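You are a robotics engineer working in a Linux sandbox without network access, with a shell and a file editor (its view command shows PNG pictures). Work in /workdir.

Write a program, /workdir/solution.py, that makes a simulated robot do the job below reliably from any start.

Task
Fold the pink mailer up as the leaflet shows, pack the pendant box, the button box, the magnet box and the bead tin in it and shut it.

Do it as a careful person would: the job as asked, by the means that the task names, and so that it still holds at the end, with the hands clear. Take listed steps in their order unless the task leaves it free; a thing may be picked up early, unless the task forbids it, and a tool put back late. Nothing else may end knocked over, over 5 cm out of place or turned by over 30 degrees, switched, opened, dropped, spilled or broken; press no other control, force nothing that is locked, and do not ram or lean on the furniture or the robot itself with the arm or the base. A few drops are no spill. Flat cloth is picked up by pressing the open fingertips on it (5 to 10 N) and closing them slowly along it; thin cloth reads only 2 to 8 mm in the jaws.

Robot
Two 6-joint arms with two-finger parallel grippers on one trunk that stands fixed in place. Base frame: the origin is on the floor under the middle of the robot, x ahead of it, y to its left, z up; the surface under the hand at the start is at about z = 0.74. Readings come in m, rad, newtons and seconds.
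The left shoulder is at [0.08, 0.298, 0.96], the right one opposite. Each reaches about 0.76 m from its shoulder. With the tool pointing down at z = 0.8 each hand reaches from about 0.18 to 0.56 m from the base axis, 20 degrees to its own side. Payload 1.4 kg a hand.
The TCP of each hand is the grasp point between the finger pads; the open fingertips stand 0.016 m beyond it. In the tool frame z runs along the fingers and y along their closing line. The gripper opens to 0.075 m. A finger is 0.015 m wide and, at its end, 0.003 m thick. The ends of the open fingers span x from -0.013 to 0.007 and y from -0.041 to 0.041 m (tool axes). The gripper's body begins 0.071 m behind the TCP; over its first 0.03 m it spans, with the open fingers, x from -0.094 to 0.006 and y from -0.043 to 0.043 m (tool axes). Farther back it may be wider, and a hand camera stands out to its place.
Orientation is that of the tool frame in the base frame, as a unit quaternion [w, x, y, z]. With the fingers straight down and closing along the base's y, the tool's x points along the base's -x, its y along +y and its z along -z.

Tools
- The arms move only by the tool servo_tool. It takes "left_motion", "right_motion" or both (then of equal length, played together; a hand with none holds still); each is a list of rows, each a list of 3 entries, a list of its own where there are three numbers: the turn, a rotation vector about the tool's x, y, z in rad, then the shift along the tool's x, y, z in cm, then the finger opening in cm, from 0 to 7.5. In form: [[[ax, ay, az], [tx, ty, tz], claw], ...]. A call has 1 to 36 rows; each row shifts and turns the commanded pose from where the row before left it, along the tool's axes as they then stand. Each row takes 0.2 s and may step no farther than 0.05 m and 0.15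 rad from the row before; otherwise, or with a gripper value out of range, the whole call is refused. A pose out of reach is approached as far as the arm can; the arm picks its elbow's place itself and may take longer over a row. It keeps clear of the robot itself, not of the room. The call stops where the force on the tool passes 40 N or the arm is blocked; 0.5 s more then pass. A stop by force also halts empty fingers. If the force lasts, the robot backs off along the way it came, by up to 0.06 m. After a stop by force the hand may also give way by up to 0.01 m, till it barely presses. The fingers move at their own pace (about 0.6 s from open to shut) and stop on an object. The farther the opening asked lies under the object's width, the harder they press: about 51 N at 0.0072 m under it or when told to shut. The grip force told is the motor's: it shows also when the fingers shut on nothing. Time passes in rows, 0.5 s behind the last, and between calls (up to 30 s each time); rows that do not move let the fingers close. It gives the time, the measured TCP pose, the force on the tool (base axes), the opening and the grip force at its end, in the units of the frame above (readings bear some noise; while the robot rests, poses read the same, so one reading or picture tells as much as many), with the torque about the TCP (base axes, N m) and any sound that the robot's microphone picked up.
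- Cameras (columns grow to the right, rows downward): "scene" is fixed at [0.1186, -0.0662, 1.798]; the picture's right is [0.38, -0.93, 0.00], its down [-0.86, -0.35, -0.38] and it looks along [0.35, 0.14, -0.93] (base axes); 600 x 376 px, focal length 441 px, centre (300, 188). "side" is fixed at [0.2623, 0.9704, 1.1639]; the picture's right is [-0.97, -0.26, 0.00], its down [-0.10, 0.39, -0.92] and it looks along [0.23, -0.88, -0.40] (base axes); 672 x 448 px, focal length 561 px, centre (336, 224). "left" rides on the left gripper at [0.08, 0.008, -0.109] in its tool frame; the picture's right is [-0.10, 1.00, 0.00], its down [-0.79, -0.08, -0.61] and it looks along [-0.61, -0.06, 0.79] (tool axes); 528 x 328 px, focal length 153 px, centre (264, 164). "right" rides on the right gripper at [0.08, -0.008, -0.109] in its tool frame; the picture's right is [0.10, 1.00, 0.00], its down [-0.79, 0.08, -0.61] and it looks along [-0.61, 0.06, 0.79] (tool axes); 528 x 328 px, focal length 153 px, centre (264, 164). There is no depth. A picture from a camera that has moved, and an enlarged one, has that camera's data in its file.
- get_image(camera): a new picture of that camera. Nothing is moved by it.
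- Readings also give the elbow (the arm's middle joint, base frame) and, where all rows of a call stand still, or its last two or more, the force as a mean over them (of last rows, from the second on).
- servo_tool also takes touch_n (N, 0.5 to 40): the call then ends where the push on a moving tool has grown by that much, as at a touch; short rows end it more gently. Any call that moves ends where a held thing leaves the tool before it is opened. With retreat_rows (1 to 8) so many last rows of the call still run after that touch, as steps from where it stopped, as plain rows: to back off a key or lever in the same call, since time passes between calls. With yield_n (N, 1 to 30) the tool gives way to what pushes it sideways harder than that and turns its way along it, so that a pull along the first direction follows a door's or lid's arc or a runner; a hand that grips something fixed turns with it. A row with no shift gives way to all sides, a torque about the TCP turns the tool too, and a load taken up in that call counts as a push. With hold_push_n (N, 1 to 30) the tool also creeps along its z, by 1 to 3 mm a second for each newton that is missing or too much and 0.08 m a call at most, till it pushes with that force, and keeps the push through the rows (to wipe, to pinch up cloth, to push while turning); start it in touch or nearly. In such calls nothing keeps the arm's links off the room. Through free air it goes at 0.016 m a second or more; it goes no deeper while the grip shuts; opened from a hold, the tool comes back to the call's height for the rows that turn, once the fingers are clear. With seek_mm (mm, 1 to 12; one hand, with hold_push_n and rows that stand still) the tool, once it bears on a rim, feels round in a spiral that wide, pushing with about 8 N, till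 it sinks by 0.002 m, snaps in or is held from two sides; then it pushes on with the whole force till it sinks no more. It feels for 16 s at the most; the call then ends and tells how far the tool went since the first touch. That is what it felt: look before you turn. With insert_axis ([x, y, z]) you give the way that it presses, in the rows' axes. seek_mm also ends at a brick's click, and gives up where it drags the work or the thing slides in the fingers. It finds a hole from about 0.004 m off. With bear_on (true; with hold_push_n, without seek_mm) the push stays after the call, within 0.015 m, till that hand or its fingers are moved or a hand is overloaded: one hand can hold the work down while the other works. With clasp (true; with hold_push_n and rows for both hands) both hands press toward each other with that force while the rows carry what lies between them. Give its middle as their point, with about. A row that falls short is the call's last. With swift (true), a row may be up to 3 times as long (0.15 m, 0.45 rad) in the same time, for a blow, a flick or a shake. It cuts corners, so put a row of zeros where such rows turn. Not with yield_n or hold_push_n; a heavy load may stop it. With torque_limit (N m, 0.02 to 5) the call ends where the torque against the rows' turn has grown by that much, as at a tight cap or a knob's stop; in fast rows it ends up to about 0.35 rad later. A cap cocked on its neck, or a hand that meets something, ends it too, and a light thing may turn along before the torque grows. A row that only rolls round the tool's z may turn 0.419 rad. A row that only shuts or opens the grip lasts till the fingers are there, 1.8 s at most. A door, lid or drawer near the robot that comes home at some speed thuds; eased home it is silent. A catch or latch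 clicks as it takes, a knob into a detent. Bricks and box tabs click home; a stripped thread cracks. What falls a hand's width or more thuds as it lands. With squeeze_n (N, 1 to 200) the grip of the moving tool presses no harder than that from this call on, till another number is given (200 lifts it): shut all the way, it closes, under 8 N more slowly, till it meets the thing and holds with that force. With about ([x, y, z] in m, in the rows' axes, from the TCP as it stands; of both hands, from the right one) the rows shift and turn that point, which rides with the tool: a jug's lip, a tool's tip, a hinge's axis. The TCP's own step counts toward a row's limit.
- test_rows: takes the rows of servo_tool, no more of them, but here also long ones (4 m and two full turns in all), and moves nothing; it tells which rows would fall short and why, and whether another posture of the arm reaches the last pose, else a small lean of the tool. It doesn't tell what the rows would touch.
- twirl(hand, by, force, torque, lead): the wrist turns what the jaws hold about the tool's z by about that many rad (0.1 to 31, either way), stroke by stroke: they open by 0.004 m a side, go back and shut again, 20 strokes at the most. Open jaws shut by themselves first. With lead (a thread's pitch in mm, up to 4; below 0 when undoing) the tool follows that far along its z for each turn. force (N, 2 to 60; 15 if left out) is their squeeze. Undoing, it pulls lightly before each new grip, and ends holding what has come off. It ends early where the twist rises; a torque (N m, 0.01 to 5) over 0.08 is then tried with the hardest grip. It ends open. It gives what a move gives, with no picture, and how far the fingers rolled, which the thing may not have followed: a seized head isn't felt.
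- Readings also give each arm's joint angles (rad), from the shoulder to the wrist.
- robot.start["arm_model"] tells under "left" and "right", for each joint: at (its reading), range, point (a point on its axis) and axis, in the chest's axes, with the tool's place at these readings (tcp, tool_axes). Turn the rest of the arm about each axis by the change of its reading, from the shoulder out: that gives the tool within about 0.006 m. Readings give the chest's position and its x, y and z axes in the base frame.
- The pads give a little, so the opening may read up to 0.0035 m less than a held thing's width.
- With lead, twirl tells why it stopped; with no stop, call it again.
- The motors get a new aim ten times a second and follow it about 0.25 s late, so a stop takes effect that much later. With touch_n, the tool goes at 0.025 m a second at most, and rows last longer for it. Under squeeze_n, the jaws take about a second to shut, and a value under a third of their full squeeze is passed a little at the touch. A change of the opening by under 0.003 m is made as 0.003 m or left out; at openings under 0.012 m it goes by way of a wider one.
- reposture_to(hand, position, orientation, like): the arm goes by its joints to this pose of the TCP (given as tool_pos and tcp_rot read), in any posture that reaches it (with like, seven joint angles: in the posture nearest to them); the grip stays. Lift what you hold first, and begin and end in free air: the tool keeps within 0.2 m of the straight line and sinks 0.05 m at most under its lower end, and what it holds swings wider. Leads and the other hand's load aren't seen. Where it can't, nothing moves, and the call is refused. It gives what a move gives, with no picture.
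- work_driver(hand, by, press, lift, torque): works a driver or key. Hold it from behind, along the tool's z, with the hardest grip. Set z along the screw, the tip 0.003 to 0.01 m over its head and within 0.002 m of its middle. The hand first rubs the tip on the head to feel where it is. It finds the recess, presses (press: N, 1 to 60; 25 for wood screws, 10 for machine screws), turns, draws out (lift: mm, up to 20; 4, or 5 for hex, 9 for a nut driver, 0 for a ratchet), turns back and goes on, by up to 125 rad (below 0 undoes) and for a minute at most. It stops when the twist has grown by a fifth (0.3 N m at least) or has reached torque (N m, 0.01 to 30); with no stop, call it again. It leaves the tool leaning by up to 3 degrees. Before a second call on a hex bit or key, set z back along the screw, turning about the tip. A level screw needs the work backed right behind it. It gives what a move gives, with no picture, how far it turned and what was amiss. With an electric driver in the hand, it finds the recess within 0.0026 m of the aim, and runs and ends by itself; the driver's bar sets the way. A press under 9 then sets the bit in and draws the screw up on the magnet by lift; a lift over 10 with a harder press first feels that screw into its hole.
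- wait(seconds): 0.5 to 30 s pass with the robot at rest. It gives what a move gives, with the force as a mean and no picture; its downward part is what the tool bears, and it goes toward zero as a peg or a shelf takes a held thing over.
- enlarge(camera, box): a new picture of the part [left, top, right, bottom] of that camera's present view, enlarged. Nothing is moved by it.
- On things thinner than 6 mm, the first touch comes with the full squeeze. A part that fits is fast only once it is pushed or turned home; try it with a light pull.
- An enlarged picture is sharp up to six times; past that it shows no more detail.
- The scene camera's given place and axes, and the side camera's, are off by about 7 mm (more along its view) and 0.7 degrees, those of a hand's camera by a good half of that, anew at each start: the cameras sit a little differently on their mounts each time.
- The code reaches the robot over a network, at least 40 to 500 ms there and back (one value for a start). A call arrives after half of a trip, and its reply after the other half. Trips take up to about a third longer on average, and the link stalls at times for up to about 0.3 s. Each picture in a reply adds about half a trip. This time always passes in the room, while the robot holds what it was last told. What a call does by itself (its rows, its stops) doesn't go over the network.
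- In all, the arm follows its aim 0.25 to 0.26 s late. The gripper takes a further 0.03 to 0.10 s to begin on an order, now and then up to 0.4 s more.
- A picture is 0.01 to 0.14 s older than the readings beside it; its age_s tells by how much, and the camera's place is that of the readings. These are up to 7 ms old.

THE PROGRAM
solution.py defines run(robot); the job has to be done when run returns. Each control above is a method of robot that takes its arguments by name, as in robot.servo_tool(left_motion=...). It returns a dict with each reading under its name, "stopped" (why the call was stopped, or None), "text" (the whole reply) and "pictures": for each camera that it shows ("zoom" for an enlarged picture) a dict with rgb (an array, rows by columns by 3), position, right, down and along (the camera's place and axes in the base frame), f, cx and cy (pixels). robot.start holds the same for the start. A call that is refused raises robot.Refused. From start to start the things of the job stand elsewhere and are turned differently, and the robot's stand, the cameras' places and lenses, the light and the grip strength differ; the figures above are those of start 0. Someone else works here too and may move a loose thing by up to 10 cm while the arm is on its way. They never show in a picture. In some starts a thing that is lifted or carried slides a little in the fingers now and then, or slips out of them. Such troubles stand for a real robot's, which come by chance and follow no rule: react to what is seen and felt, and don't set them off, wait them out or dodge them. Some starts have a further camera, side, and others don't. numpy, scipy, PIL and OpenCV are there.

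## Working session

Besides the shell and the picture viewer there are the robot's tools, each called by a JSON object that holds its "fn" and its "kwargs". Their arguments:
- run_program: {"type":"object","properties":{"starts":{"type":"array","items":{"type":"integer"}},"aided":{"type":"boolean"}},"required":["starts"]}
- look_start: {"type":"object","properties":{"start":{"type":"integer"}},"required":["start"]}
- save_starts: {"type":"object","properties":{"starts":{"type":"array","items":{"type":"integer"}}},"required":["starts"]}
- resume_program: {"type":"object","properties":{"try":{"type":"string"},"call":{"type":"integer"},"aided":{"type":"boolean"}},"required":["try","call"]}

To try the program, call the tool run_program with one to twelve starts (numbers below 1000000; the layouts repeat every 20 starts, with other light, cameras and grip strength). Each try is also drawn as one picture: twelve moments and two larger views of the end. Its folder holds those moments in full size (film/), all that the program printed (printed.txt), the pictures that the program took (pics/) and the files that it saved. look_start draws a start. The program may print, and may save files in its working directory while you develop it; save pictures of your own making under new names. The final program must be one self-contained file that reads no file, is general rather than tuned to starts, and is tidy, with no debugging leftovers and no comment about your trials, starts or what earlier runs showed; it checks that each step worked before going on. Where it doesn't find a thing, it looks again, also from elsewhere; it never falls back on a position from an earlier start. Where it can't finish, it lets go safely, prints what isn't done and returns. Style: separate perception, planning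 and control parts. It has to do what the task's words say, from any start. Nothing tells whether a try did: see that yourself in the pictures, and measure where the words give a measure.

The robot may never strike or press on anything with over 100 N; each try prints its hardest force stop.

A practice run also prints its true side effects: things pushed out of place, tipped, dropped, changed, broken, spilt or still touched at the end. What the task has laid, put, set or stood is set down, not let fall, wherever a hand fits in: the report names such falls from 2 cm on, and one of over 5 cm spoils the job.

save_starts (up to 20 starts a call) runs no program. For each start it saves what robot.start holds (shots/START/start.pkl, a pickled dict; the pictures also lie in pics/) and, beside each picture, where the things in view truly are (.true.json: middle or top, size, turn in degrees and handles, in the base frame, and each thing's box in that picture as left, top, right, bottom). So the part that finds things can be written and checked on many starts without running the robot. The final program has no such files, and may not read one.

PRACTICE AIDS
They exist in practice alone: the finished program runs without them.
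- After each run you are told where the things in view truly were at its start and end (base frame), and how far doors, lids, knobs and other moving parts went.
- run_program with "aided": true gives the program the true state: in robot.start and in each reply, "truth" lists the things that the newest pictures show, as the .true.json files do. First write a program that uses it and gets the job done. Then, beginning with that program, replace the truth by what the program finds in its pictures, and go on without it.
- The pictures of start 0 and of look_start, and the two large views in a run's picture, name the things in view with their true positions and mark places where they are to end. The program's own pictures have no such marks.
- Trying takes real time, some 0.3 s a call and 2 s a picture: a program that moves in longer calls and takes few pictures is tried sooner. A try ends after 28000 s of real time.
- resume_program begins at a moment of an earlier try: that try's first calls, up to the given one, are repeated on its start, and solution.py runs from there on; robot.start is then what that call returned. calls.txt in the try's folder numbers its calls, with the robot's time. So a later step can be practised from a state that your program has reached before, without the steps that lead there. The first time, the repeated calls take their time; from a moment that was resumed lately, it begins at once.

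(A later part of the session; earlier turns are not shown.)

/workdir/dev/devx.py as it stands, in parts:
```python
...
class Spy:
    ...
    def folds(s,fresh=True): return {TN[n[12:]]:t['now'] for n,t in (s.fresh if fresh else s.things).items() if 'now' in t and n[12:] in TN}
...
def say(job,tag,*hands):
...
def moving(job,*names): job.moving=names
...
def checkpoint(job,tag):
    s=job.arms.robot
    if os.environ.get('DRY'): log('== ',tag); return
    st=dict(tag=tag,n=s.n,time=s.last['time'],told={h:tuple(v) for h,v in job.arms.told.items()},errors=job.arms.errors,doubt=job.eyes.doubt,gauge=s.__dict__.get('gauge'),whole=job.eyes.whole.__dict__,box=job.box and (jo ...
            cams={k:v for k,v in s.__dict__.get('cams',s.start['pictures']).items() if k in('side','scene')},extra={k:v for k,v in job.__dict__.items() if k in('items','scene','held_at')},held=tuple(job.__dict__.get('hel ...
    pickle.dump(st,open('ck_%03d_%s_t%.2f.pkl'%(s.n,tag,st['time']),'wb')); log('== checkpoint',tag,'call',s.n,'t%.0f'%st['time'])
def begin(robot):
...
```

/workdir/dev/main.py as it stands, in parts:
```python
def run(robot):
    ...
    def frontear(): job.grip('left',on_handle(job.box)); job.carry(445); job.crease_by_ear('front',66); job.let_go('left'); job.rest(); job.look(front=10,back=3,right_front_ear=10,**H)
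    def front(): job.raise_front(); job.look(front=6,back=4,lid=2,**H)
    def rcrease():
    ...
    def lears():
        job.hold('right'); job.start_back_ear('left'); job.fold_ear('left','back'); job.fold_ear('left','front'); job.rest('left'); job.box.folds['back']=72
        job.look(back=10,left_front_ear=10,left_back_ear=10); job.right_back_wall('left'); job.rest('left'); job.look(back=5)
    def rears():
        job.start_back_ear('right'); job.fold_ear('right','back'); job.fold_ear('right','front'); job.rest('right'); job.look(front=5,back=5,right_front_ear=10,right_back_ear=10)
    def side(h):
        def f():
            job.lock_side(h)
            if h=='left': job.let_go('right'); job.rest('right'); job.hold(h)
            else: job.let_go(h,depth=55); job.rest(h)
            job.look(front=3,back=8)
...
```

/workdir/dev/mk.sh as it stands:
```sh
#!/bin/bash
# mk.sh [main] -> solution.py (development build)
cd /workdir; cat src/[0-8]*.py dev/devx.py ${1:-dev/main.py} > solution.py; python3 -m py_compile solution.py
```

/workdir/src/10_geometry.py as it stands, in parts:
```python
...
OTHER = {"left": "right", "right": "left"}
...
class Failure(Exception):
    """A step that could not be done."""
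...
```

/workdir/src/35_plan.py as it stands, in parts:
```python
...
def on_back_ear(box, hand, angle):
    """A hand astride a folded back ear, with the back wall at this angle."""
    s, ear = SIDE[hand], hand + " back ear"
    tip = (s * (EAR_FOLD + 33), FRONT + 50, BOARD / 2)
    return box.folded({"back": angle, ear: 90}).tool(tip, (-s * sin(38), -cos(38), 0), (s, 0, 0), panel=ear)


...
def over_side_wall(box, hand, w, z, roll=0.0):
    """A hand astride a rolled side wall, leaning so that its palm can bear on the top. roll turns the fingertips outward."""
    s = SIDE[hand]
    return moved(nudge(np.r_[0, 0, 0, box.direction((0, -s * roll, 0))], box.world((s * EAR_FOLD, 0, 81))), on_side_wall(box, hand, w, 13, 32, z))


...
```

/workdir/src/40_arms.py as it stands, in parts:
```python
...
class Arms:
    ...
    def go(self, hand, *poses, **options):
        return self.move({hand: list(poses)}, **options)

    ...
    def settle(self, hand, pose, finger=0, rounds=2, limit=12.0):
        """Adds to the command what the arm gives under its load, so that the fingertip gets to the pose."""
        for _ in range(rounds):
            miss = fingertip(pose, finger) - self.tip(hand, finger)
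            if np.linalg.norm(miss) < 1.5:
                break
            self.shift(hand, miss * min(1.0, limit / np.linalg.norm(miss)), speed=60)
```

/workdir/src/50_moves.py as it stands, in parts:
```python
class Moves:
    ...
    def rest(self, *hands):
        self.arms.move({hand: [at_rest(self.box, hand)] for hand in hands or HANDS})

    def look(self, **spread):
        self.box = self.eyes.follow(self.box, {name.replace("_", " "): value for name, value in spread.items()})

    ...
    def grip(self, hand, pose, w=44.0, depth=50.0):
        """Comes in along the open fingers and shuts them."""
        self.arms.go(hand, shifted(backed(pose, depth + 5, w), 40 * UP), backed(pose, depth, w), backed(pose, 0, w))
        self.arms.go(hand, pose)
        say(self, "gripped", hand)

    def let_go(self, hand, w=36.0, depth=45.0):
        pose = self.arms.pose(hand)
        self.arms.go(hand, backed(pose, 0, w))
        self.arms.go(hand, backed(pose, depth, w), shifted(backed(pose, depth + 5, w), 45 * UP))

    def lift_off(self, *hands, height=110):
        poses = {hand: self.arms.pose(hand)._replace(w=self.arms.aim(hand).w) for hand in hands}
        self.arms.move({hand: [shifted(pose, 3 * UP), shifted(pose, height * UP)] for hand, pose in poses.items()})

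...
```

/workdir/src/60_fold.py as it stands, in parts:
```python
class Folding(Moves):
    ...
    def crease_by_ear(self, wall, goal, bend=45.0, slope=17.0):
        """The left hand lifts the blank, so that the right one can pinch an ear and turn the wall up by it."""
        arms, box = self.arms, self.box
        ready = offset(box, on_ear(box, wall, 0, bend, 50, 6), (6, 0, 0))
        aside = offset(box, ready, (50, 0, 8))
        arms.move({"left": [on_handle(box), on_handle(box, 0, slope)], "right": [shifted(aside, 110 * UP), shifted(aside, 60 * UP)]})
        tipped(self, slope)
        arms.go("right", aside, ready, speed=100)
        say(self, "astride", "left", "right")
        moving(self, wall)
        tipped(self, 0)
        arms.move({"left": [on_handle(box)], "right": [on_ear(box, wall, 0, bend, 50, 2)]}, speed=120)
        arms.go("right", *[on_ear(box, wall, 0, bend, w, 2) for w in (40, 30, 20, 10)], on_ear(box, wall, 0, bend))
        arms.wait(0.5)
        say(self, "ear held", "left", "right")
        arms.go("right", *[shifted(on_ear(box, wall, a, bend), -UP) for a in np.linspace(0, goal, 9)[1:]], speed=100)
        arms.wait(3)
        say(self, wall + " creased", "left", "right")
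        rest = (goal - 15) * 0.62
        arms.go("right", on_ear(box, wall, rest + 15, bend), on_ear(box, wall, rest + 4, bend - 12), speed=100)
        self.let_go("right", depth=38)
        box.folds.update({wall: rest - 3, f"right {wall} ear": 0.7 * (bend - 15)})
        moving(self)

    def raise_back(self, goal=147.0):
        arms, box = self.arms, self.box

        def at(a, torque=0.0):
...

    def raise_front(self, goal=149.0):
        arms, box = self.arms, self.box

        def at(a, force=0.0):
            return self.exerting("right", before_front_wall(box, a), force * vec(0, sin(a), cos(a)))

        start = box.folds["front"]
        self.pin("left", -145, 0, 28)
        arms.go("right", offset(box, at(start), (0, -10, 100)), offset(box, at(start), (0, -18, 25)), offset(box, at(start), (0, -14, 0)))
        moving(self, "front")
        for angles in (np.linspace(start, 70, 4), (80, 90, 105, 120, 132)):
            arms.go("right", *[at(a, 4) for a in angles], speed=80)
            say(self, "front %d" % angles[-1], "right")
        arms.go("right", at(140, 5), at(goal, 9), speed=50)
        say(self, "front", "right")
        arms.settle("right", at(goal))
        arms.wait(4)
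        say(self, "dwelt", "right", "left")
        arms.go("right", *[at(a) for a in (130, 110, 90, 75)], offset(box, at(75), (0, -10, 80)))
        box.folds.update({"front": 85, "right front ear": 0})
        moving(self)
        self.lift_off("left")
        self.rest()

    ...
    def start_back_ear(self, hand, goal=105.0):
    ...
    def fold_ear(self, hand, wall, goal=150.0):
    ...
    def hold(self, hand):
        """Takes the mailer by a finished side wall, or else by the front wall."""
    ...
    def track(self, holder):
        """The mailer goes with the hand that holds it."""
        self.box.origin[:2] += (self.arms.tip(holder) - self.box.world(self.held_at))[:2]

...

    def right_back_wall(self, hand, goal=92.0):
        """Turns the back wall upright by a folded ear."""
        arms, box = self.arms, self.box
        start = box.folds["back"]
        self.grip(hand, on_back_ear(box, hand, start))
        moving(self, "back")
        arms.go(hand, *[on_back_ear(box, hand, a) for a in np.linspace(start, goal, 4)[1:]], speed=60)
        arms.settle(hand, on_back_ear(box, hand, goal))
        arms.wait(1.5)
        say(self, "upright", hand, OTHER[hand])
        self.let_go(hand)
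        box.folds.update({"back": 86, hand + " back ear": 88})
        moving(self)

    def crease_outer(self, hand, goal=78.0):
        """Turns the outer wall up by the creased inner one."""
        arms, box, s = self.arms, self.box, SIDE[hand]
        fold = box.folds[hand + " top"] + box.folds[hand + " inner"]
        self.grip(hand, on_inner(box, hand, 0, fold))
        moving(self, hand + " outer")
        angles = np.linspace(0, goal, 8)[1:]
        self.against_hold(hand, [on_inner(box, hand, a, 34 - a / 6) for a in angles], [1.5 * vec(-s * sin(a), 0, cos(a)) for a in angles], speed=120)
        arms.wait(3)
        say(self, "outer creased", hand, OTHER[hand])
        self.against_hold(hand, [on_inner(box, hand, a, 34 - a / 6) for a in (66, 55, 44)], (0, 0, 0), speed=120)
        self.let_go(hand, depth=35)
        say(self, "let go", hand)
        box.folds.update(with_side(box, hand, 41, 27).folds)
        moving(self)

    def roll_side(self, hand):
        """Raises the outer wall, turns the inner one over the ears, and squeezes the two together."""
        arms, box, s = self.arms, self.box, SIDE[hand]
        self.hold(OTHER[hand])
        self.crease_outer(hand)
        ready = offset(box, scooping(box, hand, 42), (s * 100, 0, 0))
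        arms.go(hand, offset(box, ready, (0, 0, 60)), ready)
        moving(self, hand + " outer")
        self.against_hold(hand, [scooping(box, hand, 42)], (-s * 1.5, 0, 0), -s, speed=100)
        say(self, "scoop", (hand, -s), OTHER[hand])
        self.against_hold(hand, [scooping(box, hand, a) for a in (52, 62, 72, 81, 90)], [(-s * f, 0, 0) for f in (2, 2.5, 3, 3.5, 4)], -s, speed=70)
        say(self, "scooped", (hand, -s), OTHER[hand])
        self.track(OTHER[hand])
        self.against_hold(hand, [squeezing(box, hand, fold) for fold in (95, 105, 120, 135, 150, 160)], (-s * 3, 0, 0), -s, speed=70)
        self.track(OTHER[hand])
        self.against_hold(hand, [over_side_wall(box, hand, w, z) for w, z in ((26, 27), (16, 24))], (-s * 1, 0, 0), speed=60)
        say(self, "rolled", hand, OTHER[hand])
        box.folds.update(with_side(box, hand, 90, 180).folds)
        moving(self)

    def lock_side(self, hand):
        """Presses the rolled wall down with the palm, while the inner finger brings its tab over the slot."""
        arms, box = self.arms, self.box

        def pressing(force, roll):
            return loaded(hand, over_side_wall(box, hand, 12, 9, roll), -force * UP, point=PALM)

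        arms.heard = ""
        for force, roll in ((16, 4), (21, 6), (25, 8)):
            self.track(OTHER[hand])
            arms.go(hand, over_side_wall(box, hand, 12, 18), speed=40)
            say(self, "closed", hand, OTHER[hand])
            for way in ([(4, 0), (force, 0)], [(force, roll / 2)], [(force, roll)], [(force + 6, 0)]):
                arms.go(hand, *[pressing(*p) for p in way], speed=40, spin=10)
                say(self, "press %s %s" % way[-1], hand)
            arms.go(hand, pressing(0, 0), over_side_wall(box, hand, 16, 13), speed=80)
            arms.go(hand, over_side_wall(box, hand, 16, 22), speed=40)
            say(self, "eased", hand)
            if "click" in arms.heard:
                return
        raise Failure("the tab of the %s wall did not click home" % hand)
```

```bash
cd /workdir; sed -n '/checkpoint lside/,$p' runs/050_start8/log.txt | sed 's/== checkpoint/==/' | cut -c1-150;  grep "upright\|see 16" runs/050_start8/log.txt | cut -c1-150; ls runs/050_start*/ck* | grep "lside\|llock\|lears"
```

```text
== lside call 162 t300
165 t308 gripped |l -199,-11,37 lag -3,-1,0 F 0,0,0 | LI=44 BW=86
167 t315 outer creased |l -94,-12,133 lag 7,2,-1 F -3,-1,1 |r 60,-54,46 lag -2,-1,0 F 2,-1,1 w2 |box 1,-1,2 -1 t1 | LI=29 LO=72 LBE=86
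170 t320 let go |l -170,-26,186 lag -1,0,1 F 1,-1,-1 w36 |box 0,-2,2 +0 t0 | LI=37 BW=82
172 t324 scoop |l -120,-11,41 lag -4,1,-3 F -2,1,-1 w62 |r 60,-54,46 lag -3,0,0 F 0,0,1 w2 |box 1,-2,1 +0 t0 | LT=3 LO=77 LI=56
173 t327 scooped |l -79,4,60 lag 5,1,4 F -4,-2,1 w68 |r 57,-52,46 lag -8,-1,3 F 1,1,1 w2 |box -1,3,2 -1 t0 | LI=81 LT=8 LO=90 LBE=91 BW=80
   [174] stopped in row 6 (left hand): the held thing left the tool; the commanded pose is now the measured one
   [176] stopped in row 3 (left hand): the held thing left the tool; the commanded pose is now the measured one
177 t333 rolled |l -71,16,27 lag -4,-2,-2 F 2,-1,0 w14 |r 62,-52,46 lag -1,-5,0 F 0,3,1 w2 |box 4,3,2 -1 t0 | LI=122 LFE=90 LT=51
== llock call 177 t333
   [178] stopped in row 1 (left hand): the held thing left the tool; the commanded pose is now the measured one
179 t336 closed |l -74,16,20 lag -6,-3,-2 F 0,-1,0 w12 |r 61,-52,46 lag -1,-5,0 F 0,0,0 w2 |box 3,2,2 -1 t0 | LT=56
180 t338 press 16 0 |l -77,12,12 lag -15,-18,-18 F 0,-4,29 w12 |box 3,1,2 -1 t0 | LI=108 LT=70
181 t339 press 16 2.0 |l -77,12,11 lag -16,-17,-17 F -2,-5,29 w12 |box 3,1,2 -1 t0 | 
182 t340 press 16 4 |l -78,13,11 lag -17,-17,-16 F -3,-7,29 w13 |box 3,2,2 -1 t0 | 
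183 t342 press 22 0 |l -78,11,9 lag -18,-23,-20 F 1,-4,34 w11 |box 3,2,2 -1 t0 | 
185 t345 eased |l -76,14,21 lag -4,-1,1 F 1,0,-1 w16 |box 2,2,2 -1 t0 | LI=113 LT=64
186 t346 closed |l -76,14,19 lag -4,-1,-1 F 1,0,2 w13 |r 62,-53,46 lag -1,-5,0 F -1,0,1 w2 |box 2,1,1 -1 t0 | LI=116
187 t348 press 21 0 |l -79,9,8 lag -16,-21,-19 F 0,-3,31 w12 |box 2,1,2 -1 t0 | LI=102 LT=77
188 t350 press 21 3.0 |l -81,9,8 lag -16,-19,-18 F -3,-6,30 w13 |box 2,1,2 -1 t0 | 
   [189] heard: click
189 t351 press 21 6 |l -82,8,8 lag -17,-17,-17 F -4,-6,33 w14 |box 2,1,2 -1 t0 | LI=100 LT=80
   [190] stopped in row 3 (left hand): the force on the tool passed its limit at 41 N (the readings are from after the stop); the commanded pose is no
FAILURE Failure('a move was stopped: stopped in row 3 (left hand): the force on the tool passed its limit at 41 N (the readings are from after the sto
156 t294 upright |l -79,17,50 lag -7,1,0 F 3,-1,3 |r 60,-52,46 lag 1,-3,-1 F -1,1,0 w2 | BW=92
   see 162 (450,2,-88.6) sc 0.64 miss [1.1 0.5] -0.5 FW=77/87 BW=88/87 LBE=88/79 LT=7/-0 LI=37/43 RFE=0/-5 RBE=0/-9 RT=7/1 RI=38/43
runs/050_start16/ck_128_lears_t230.50.pkl
runs/050_start16/ck_163_lside_t300.30.pkl
runs/050_start16/ck_177_llock_t334.00.pkl
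runs/050_start8/ck_129_lears_t232.80.pkl
runs/050_start8/ck_162_lside_t299.70.pkl
runs/050_start8/ck_177_llock_t333.20.pkl
```

```bash
cd /workdir
python3 - <<'E'
s=open('src/60_fold.py').read()
a=s.index("    def right_back_wall"); b=s.index("    def crease_outer")
s=s[:a]+'''    def right_back_wall(self, hand, goal=92.0, w=44.0):
        """Turns the back wall upright by a folded ear, and keeps hold of that."""
        arms, box = self.arms, self.box
        start = box.folds["back"]
        self.grip(hand, on_back_ear(box, hand, start), w)
        moving(self, "back")
        arms.go(hand, *[on_back_ear(box, hand, a) for a in np.linspace(start, goal, 4)[1:]], speed=60)
        arms.settle(hand, on_back_ear(box, hand, goal))
        say(self, "upright", hand, OTHER[hand])
        box.folds.update({"back": goal, hand + " back ear": 90})
        moving(self)

'''+s[b:]
a=s.index("        arms.heard = \"\""); 
s=s[:a]+'''        arms.heard = ""
        for force, roll in ((15, 4), (19, 6), (22, 8)):
            arms.go(hand, over_side_wall(box, hand, 12, 18), speed=40)
            say(self, "closed", hand, OTHER[hand])
            for way in ([(4, 0), (force, 0)], [(force, roll / 2)], [(force, roll)], [(force + 3, 0)]):
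                stopped = arms.go(hand, *[pressing(*p) for p in way], speed=40, spin=10, may_stop=True)
                say(self, "press %s %s" % way[-1], hand)
                if stopped or "click" in arms.heard:
                    break
            arms.go(hand, pressing(0, 0), over_side_wall(box, hand, 16, 13), speed=80)
            arms.go(hand, over_side_wall(box, hand, 16, 22), speed=40)
            say(self, "eased", hand)
            if "click" in arms.heard:
                return
        raise Failure("the tab of the %s wall did not click home" % hand)
'''
s=s.replace('''        say(self, "rolled", hand, OTHER[hand])
''','''        self.track(OTHER[hand])
        say(self, "rolled", hand, OTHER[hand])
''')
s=s.replace('''        moving(self)
        self.lift_off("left")
        self.rest()

    def push_round''','''        moving(self)

    def push_round''').replace("def raise_front(self, goal=149.0)","def raise_front(self, goal=151.0)")
open('src/60_fold.py','w').write(s)
s=open('dev/main.py').read()
s=s.replace("def front(): job.raise_front(); job.look(front=6,back=4,lid=2,**H)","def front(): job.raise_front(); job.start_back_ear('right'); job.lift_off('left'); job.rest(); job.look(front=6,back=4,lid=2,right_back_ear=10,**H)")
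s=s.replace("job.right_back_wall('left'); job.rest('left');","job.right_back_wall('left'); job.let_go('left'); job.box.folds['back']=86; job.rest('left');")
s=s.replace('''            job.lock_side(h)
            if h=='left': job.let_go('right'); job.rest('right'); job.hold(h)''','''            if h=='left': job.let_go('right'); job.box.folds['back']=82; job.right_back_wall('right',90,68)
            job.lock_side(h)
            if h=='left': job.hold(h); job.let_go('right',60); job.box.folds.update({'back':86,'right back ear':56}); job.rest('right')''')
s=s.replace("job.start_back_ear('right'); job.fold_ear('right','back');","job.fold_ear('right','back');")
open('dev/main.py','w').write(s)
E
dev/mk.sh;  timeout 900 python3 dev/dry.py 0.36e3 0 -90 front2,llock,rears 2>&1 | cut -c1-220 | tail -50
```

```text
== front2 t167
  !pin:918 l LLW 4 tool@10/11
  !pin:919 l LIW -3 f+@4/4
  !start_back_ear:1093 r TF -2 f-@8/19; r RLW 1 f-@10/19
== llock t286
  !let_go:930 l L 4 f-@1/1; l LFE 4 f-@1/1; l LBE 4 f-@1/1; l LLW 3 f+@1/1; l LIW -0 f-@1/1
  !grip:924 r L 3 f+@16/16
  !grip:925 r RLW 3 f+@1/1
  !lock_side:1194 l L -3 f-@1/1; l LLW -2 f+@1/1; l LOW 1 f+@1/1; r RBE -2 f-@1/1
  !lock_side:1197 l LFE -4 f-@5/5; l LBE -4 f-@5/5; l LOW -4 tool@4/5; l LWT -2 tool@2/5; l LIW -8 f-@5/5; l FW 4 tool@5/5
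== rears t309
  !fold_ear:1106 l LFE -2 f+@2/9; l LBE -2 f+@2/9; l LOW -5 f+@2/9; l LIW -5 f-@2/9; r RBE -1 f-@9/9
  !push_round:1083 r RFE 3 tool@6/8
  !push_round:1083 r FW 3 f+@11/11
  !push_round:1085 r TF 2 j4@1/1
time 467
```

```bash
cd /workdir && ls && wc -l src/*.py dev/*.py && cat dev/mk.sh && cat dev/main.py
```

```text
__pycache__
dev
log.txt
pics
runs
shots
solution.py
src
start0
     9 src/00_head.py
   241 src/10_geometry.py
   305 src/20_vision.py
    56 src/30_eyes.py
   172 src/35_plan.py
   112 src/40_arms.py
    70 src/50_moves.py
   241 src/60_fold.py
    71 src/70_close.py
    14 src/80_job.py
    13 dev/an_or.py
    79 dev/card.py
    31 dev/chk.py
   120 dev/devx.py
    80 dev/dry.py
    27 dev/e1.py
    19 dev/e2.py
    14 dev/e3.py
    14 dev/e4.py
    22 dev/gen_or.py
    18 dev/geom.py
    14 dev/kin0.py
   133 dev/lib0.py
    43 dev/main.py
    80 dev/model.py
    18 dev/mont.py
   302 dev/old_fold.py
     9 dev/ov.py
    30 dev/rect0.py
    21 dev/x1.py
    23 dev/x2.py
    59 dev/x3.py
    15 dev/x4.py
  2475 total
#!/bin/bash
# mk.sh [main] -> solution.py (development build)
cd /workdir; cat src/[0-8]*.py dev/devx.py ${1:-dev/main.py} > solution.py; python3 -m py_compile solution.py
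def run(robot):
    job,at=begin(robot)
    flat={'left':(-148,-35),'right':(148,-35)}
    def cal():
        job.survey(); log(job.arms.errors)
    def mid(x,flat_=False):
        def f():
            job.slide(vec(x,0,740),-90,flat); job.rest()
            if flat_: job.box=job.eyes.find_flat(job.box)
            else: job.look()
        return f
    def crease():
        job.pin('right',20,22,16,0,(-4,0,-26)); job.crease_side('left',22); job.lift_off('right'); job.rest(); job.look(left_top=3,left_inner=12,left_outer=3)
    H=dict(left_top=2,left_inner=8)
    def backear():
        job.grip('left',on_handle(job.box)); job.crease_by_ear('back',65); job.carry(345); job.let_go('left'); job.rest(); job.look(back=10,right_back_ear=10,**H)
    def back(): job.raise_back(); job.look(back=6,lid=4,tuck=4,**H)
    def frontear(): job.grip('left',on_handle(job.box)); job.carry(445); job.crease_by_ear('front',66); job.let_go('left'); job.rest(); job.look(front=10,back=3,right_front_ear=10,**H)
    def front(): job.raise_front(); job.start_back_ear('right'); job.lift_off('left'); job.rest(); job.look(front=6,back=4,lid=2,right_back_ear=10,**H)
    def rcrease():
        job.pin('left',-15,-12,18,20,(4,0,-26)); job.crease_side('right',-22,16); job.lift_off('left'); job.rest(); job.look(right_inner=12,right_top=3,right_outer=3,back=3,front=3)
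    def lears():
        job.hold('right'); job.start_back_ear('left'); job.fold_ear('left','back'); job.fold_ear('left','front'); job.rest('left'); job.box.folds['back']=72
        job.look(back=10,left_front_ear=10,left_back_ear=10); job.right_back_wall('left'); job.let_go('left'); job.box.folds['back']=86; job.rest('left'); job.look(back=5)
    def rears():
        job.fold_ear('right','back'); job.fold_ear('right','front'); job.rest('right'); job.look(front=5,back=5,right_front_ear=10,right_back_ear=10)
    def side(h):
        def f():
            if h=='left': job.let_go('right'); job.box.folds['back']=82; job.right_back_wall('right',90,68)
            job.lock_side(h)
            if h=='left': job.hold(h); job.let_go('right',60); job.box.folds.update({'back':86,'right back ear':56}); job.rest('right')
            else: job.let_go(h,depth=55); job.rest(h)
            job.look(front=3,back=8)
        return f
    def pack(): job.move_box(415); job.let_go('left'); job.rest(); job.look(back=5,lid=2,tuck=2)
    def rwing(): job.grip('left',on_tuck(job.box,'left'),50,45); job.fold_wing('right')
    def lwing():
        job.grip('right',on_tuck(job.box,'right'),50,45); job.let_go('left'); job.fold_wing('left'); job.rest('left'); job.look(back=3,lid=3,tuck=3,left_wing=10,right_wing=10)
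    def tuck(): job.press_rim('left'); job.fold_tuck('right'); job.look(back=6,lid=6,tuck=10)
    def shut(): job.shut_lid('right'); job.arms.wait(5); job.look(back=5,lid=8,front=3); snap(job,(0,0,60),250)
    stages(job,at,[('cal',cal),('place',mid(335,True)),('crease',crease),('back',backear),('back2',back),('front',frontear),('rcrease',rcrease),('front2',front),('lears',lears),
        ('lside',lambda:job.roll_side('left')),('llock',side('left')),('rears',rears),('rside',lambda:job.roll_side('right')),
        ('rlock',side('right')),('pack',pack),('rwing',rwing),('lwing',lwing),('tuck',tuck),('shut',shut),('end',None)])
```

```bash
cd /workdir && cat src/00_head.py src/10_geometry.py
```

```text
"""Fold the pink mailer, pack the four small things in it and shut it."""
import re
from collections import namedtuple

import cv2
import numpy as np
from scipy import linalg, ndimage, optimize
from scipy.spatial.transform import Rotation


# ----------------------------------------------------------------------------
# Geometry. Lengths are in mm and angles in degrees; only class Arms and class
# View deal in the robot's own units.
# ----------------------------------------------------------------------------

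HANDS = ("left", "right")
SIDE = {"left": -1, "right": 1}  # the hand's side along the mailer's x
OTHER = {"left": "right", "right": "left"}
UP = np.array([0.0, 0.0, 1.0])
TABLE = 740.0

Pose = namedtuple("Pose", "p R w")  # TCP, tool axes (columns), finger opening


class Failure(Exception):
    """A step that could not be done."""


def vec(*values):
    return np.array(values, float)


def unit(v):
    return np.asarray(v, float) / np.linalg.norm(v)


def sin(a):
    return np.sin(np.radians(a))


def cos(a):
    return np.cos(np.radians(a))


def tan(a):
    return np.tan(np.radians(a))


def wrap(a, period=360):
    return (a + period / 2) % period - period / 2


def turn(rotvec):
    return Rotation.from_rotvec(np.radians(rotvec)).as_matrix()


def turn_between(Ra, Rb):
    """The rotation vector, in the axes Ra, that takes Ra to Rb."""
    return np.degrees(Rotation.from_matrix(Ra.T @ Rb).as_rotvec())


def axes(z, x):
    """A frame with this z, and its x as near to the given one as may be."""
    z = unit(z)
    x = unit(x - z * (z @ x))
    return np.c_[x, np.cross(z, x), z]


def rigid(R=np.eye(3), p=(0, 0, 0)):
    T = np.eye(4)
    T[:3, :3], T[:3, 3] = R, p
    return T


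def apply(T, points):
    return np.asarray(points, float) @ T[:3, :3].T + T[:3, 3]


def between(a, b, share):
    """The pose this share of the way from a to b."""
    return Pose(a.p + share * (b.p - a.p), a.R @ turn(share * turn_between(a.R, b.R)), b.w)


def shifted(pose, by, w=None):
    return Pose(pose.p + by, pose.R, pose.w if w is None else w)


def moved(T, pose):
    return Pose(apply(T, pose.p), T[:3, :3] @ pose.R, pose.w)


def nudge(values, pivot):
    """The transform that turns by values[3:] about the pivot and shifts by values[:3]."""
    R = turn(values[3:])
    return rigid(R, pivot - R @ pivot + values[:3])


# ---- the arms

FINGERTIP = vec(2, 0, 16)  # in tool axes, fingers shut
PALM = vec(6, 0, -71)  # the edge of the gripper's body, between the fingers
WRIST = vec(44, 0, 166.3)  # from the wrist's centre to the TCP, in tool axes
TOOL_DOWN = np.diag([-1.0, 1.0, -1.0])
JOINT_LOW = vec(-147.8, -88, 2, -88, -88, -118)
JOINT_HIGH = vec(147.8, 118, 175, 88, 88, 118)
STIFFNESS = vec(180, 350, 240, 14, 16, 9.5) * 1000  # of the joints, N mm per rad


def shoulder(hand):
    return vec(60, -300 * SIDE[hand], 960)


def joints_for(hand, pose):
    """The joint angles of a pose, and how far (degrees) they are from a limit."""
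    wrist = pose.p - pose.R @ WRIST - shoulder(hand)
    base = np.degrees(np.arctan2(wrist[1], wrist[0]))
    local = turn(-base * UP) @ pose.R @ TOOL_DOWN
    pitch, swing, roll = Rotation.from_matrix(local).as_euler("YXZ", degrees=True)
    out = np.hypot(wrist[0], wrist[1]) - 20 + 74 * sin(pitch)
    up = wrist[2] + 74 * cos(pitch)
    upper, fore, span = 264, np.hypot(245, 60), np.hypot(out, up)
    bend = np.degrees(np.arccos(np.clip((span**2 - upper**2 - fore**2) / (2 * upper * fore), -1, 1)))
    lift = np.degrees(np.arctan2(out, up) - np.arctan2(fore * sin(bend), upper + fore * cos(bend)))
    elbow = bend + np.degrees(np.arctan2(60, 245))
    q = vec(base, lift, elbow, pitch - lift - elbow + 180, swing, roll)
    return q, min((q - JOINT_LOW).min(), (JOINT_HIGH - q).min(), (upper + fore - span) / 2)


def links(hand, q):
    """The frames of the six links, each with its origin on its joint's axis, and the tool's."""
    steps = ((shoulder(hand), q[0] * UP), ((20, 0, 0), (0, q[1], 0)), ((0, 0, 264), (0, q[2], 0)),
             ((-60, 0, 245), (0, q[3] - 180, 0)), ((0, 0, -74), (q[4], 0, 0)), ((0, 0, 0), q[5] * UP))
    frames, T = [], np.eye(4)
    for offset, rotation in steps:
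        T = T @ rigid(turn(rotation), offset)
        frames.append(T)
    return frames + [T @ rigid(TOOL_DOWN, TOOL_DOWN @ WRIST)]


def jacobian(hand, q, point):
    """How a point of the tool shifts (mm) and the tool turns (rad) per rad of each joint."""
    spins = [T[:3, axis] for T, axis in zip(links(hand, q), (2, 1, 1, 1, 0, 2))]
    return np.array([np.r_[np.cross(spin, point - T[:3, 3]), spin] for T, spin in zip(links(hand, q), spins)]).T


def misreading(hand, q, errors):
    """From the tool's pose as read to the true one. errors: the shoulder's shift and the joints' offsets."""
    return rigid(p=errors[:3]) @ links(hand, q + errors[3:])[-1] @ np.linalg.inv(links(hand, q)[-1])


def fingertip(pose, finger=0):
    """The tip of finger +1 or -1 (by the tool's y), or the middle between them."""
    return pose.p + pose.R @ (FINGERTIP + vec(0, finger * pose.w / 2, 0))


def loaded(hand, pose, force, finger=0, point=None):
    """What to tell the soft arm, so that it stands at the pose while a fingertip, or a point of the tool, exerts the force."""
    q = joints_for(hand, pose)[0]
    give = jacobian(hand, q, fingertip(pose, finger) if point is None else pose.p + pose.R @ point)[:3].T @ force / STIFFNESS
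    free, told = links(hand, q)[-1], links(hand, q + np.degrees(give))[-1]
    return Pose(pose.p + told[:3, 3] - free[:3, 3], told[:3, :3], pose.w)


# ---- the mailer. Its frame: x along the front wall, y toward the lid, z up.

BOARD = 3.0
FRONT, RIM, SIDE_FOLD, EAR_FOLD, WING_FOLD = 51.5, 128.8, 83.2, 79.8, 72.0
TUCK_FOLD, TOP_FOLD, INNER_FOLD, INNER_EDGE = 228.0, 160.3, 167.1, 241.5
WALL = RIM - FRONT

Panel = namedtuple("Panel", "parent fold outward outline")


def make_panels():
    """Each panel's parent, a point of its fold, the way it extends, and its outline when flat."""
    def mirrored(points, sx=1, sy=1):
        return np.array(points, float) * (sx, sy)

    def about_x(half):
        return np.r_[mirrored(half), mirrored(half, sx=-1)[::-1]]

    def about_y(half):
        return np.r_[mirrored(half), mirrored(half, sy=-1)[::-1]]

    ear = [(80, 55), (123, 55), (127, 59), (127, 110.5), (103, 125), (80, 127)]
    wing = [(72, 223.5), (140, 198.5), (140, 174.5), (127, 160), (116.5, 150), (98, 138.5), (82, 133), (72, 131.5)]
    tuck = [(67.5, TUCK_FOLD), (67.5, 281), (66, 289), (61.6, 295), (55, 299.5), (47.5, 301)]
    panels = {
        "base": Panel(None, None, None, about_x([(SIDE_FOLD, -FRONT), (SIDE_FOLD, FRONT)])),
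        "front": Panel("base", (0, -FRONT), (0, -1), about_x([(80.5, -FRONT), (80.5, -RIM)])),
        "back": Panel("base", (0, FRONT), (0, 1), about_x([(80.5, FRONT), (80.5, RIM)])),
        "lid": Panel("back", (0, RIM), (0, 1), about_x([(72.7, RIM), (72.7, TUCK_FOLD)])),
        "tuck": Panel("lid", (0, TUCK_FOLD), (0, 1), about_x(tuck)),
    }
    for hand, s in SIDE.items():
        for name, parent, fold, outline in (
                ("front ear", "front", EAR_FOLD, mirrored(ear, sy=-1)),
                ("back ear", "back", EAR_FOLD, ear),
                ("wing", "lid", WING_FOLD, wing),
                ("outer", "base", SIDE_FOLD, about_y([(SIDE_FOLD, 53), (TOP_FOLD, 53)])),
                ("top", hand + " outer", TOP_FOLD, about_y([(TOP_FOLD, 53), (INNER_FOLD, 49)])),
                ("inner", hand + " top", INNER_FOLD, about_y([(INNER_FOLD, 48.7), (INNER_EDGE, 46)]))):
            panels[f"{hand} {name}"] = Panel(parent, (s * fold, 0), (s, 0), mirrored(outline, sx=s))
    return panels


PANELS = make_panels()


class Mailer:
    """Where the mailer lies and how far each of its panels is folded."""

    def __init__(self, origin, yaw, folds=None):
        self.origin, self.yaw = vec(*origin), float(yaw)
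        self.folds = {name: 0.0 for name in PANELS if name != "base"}
        self.folds.update(folds or {})

    def copy(self):
        return Mailer(self.origin, self.yaw, self.folds)

    def folded(self, folds):
        return Mailer(self.origin, self.yaw, {**self.folds, **folds})

    def frame(self):
        return rigid(turn(self.yaw * UP), self.origin)

    def world(self, point):
        return apply(self.frame(), point)

    def direction(self, v):
        return turn(self.yaw * UP) @ np.asarray(v, float)

    def local(self, point):
        return (np.asarray(point, float) - self.origin) @ turn(self.yaw * UP)

    def panel_frames(self):
        """For each panel, the transform from the flat blank's frame to the world."""
        frames = {"base": self.frame()}
        for name, (parent, fold, outward, _) in PANELS.items():
            if parent:
                R = turn(vec(outward[1], -outward[0], 0) * self.folds[name])
                pivot = vec(*fold, BOARD / 2)
                frames[name] = frames[parent] @ rigid(R, pivot - R @ pivot)
        return frames

    def tool(self, tip, pointing, camera, w=0.0, finger=0, panel=None):
        """The pose with a fingertip at tip. All is given in the mailer's frame, or as on a panel of the flat blank."""
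        R = axes(pointing, vec(*camera))
        pose = Pose(tip - R @ (FINGERTIP + vec(0, finger * w / 2, 0)), R, float(w))
        return moved(self.panel_frames()[panel] if panel else self.frame(), pose)
```

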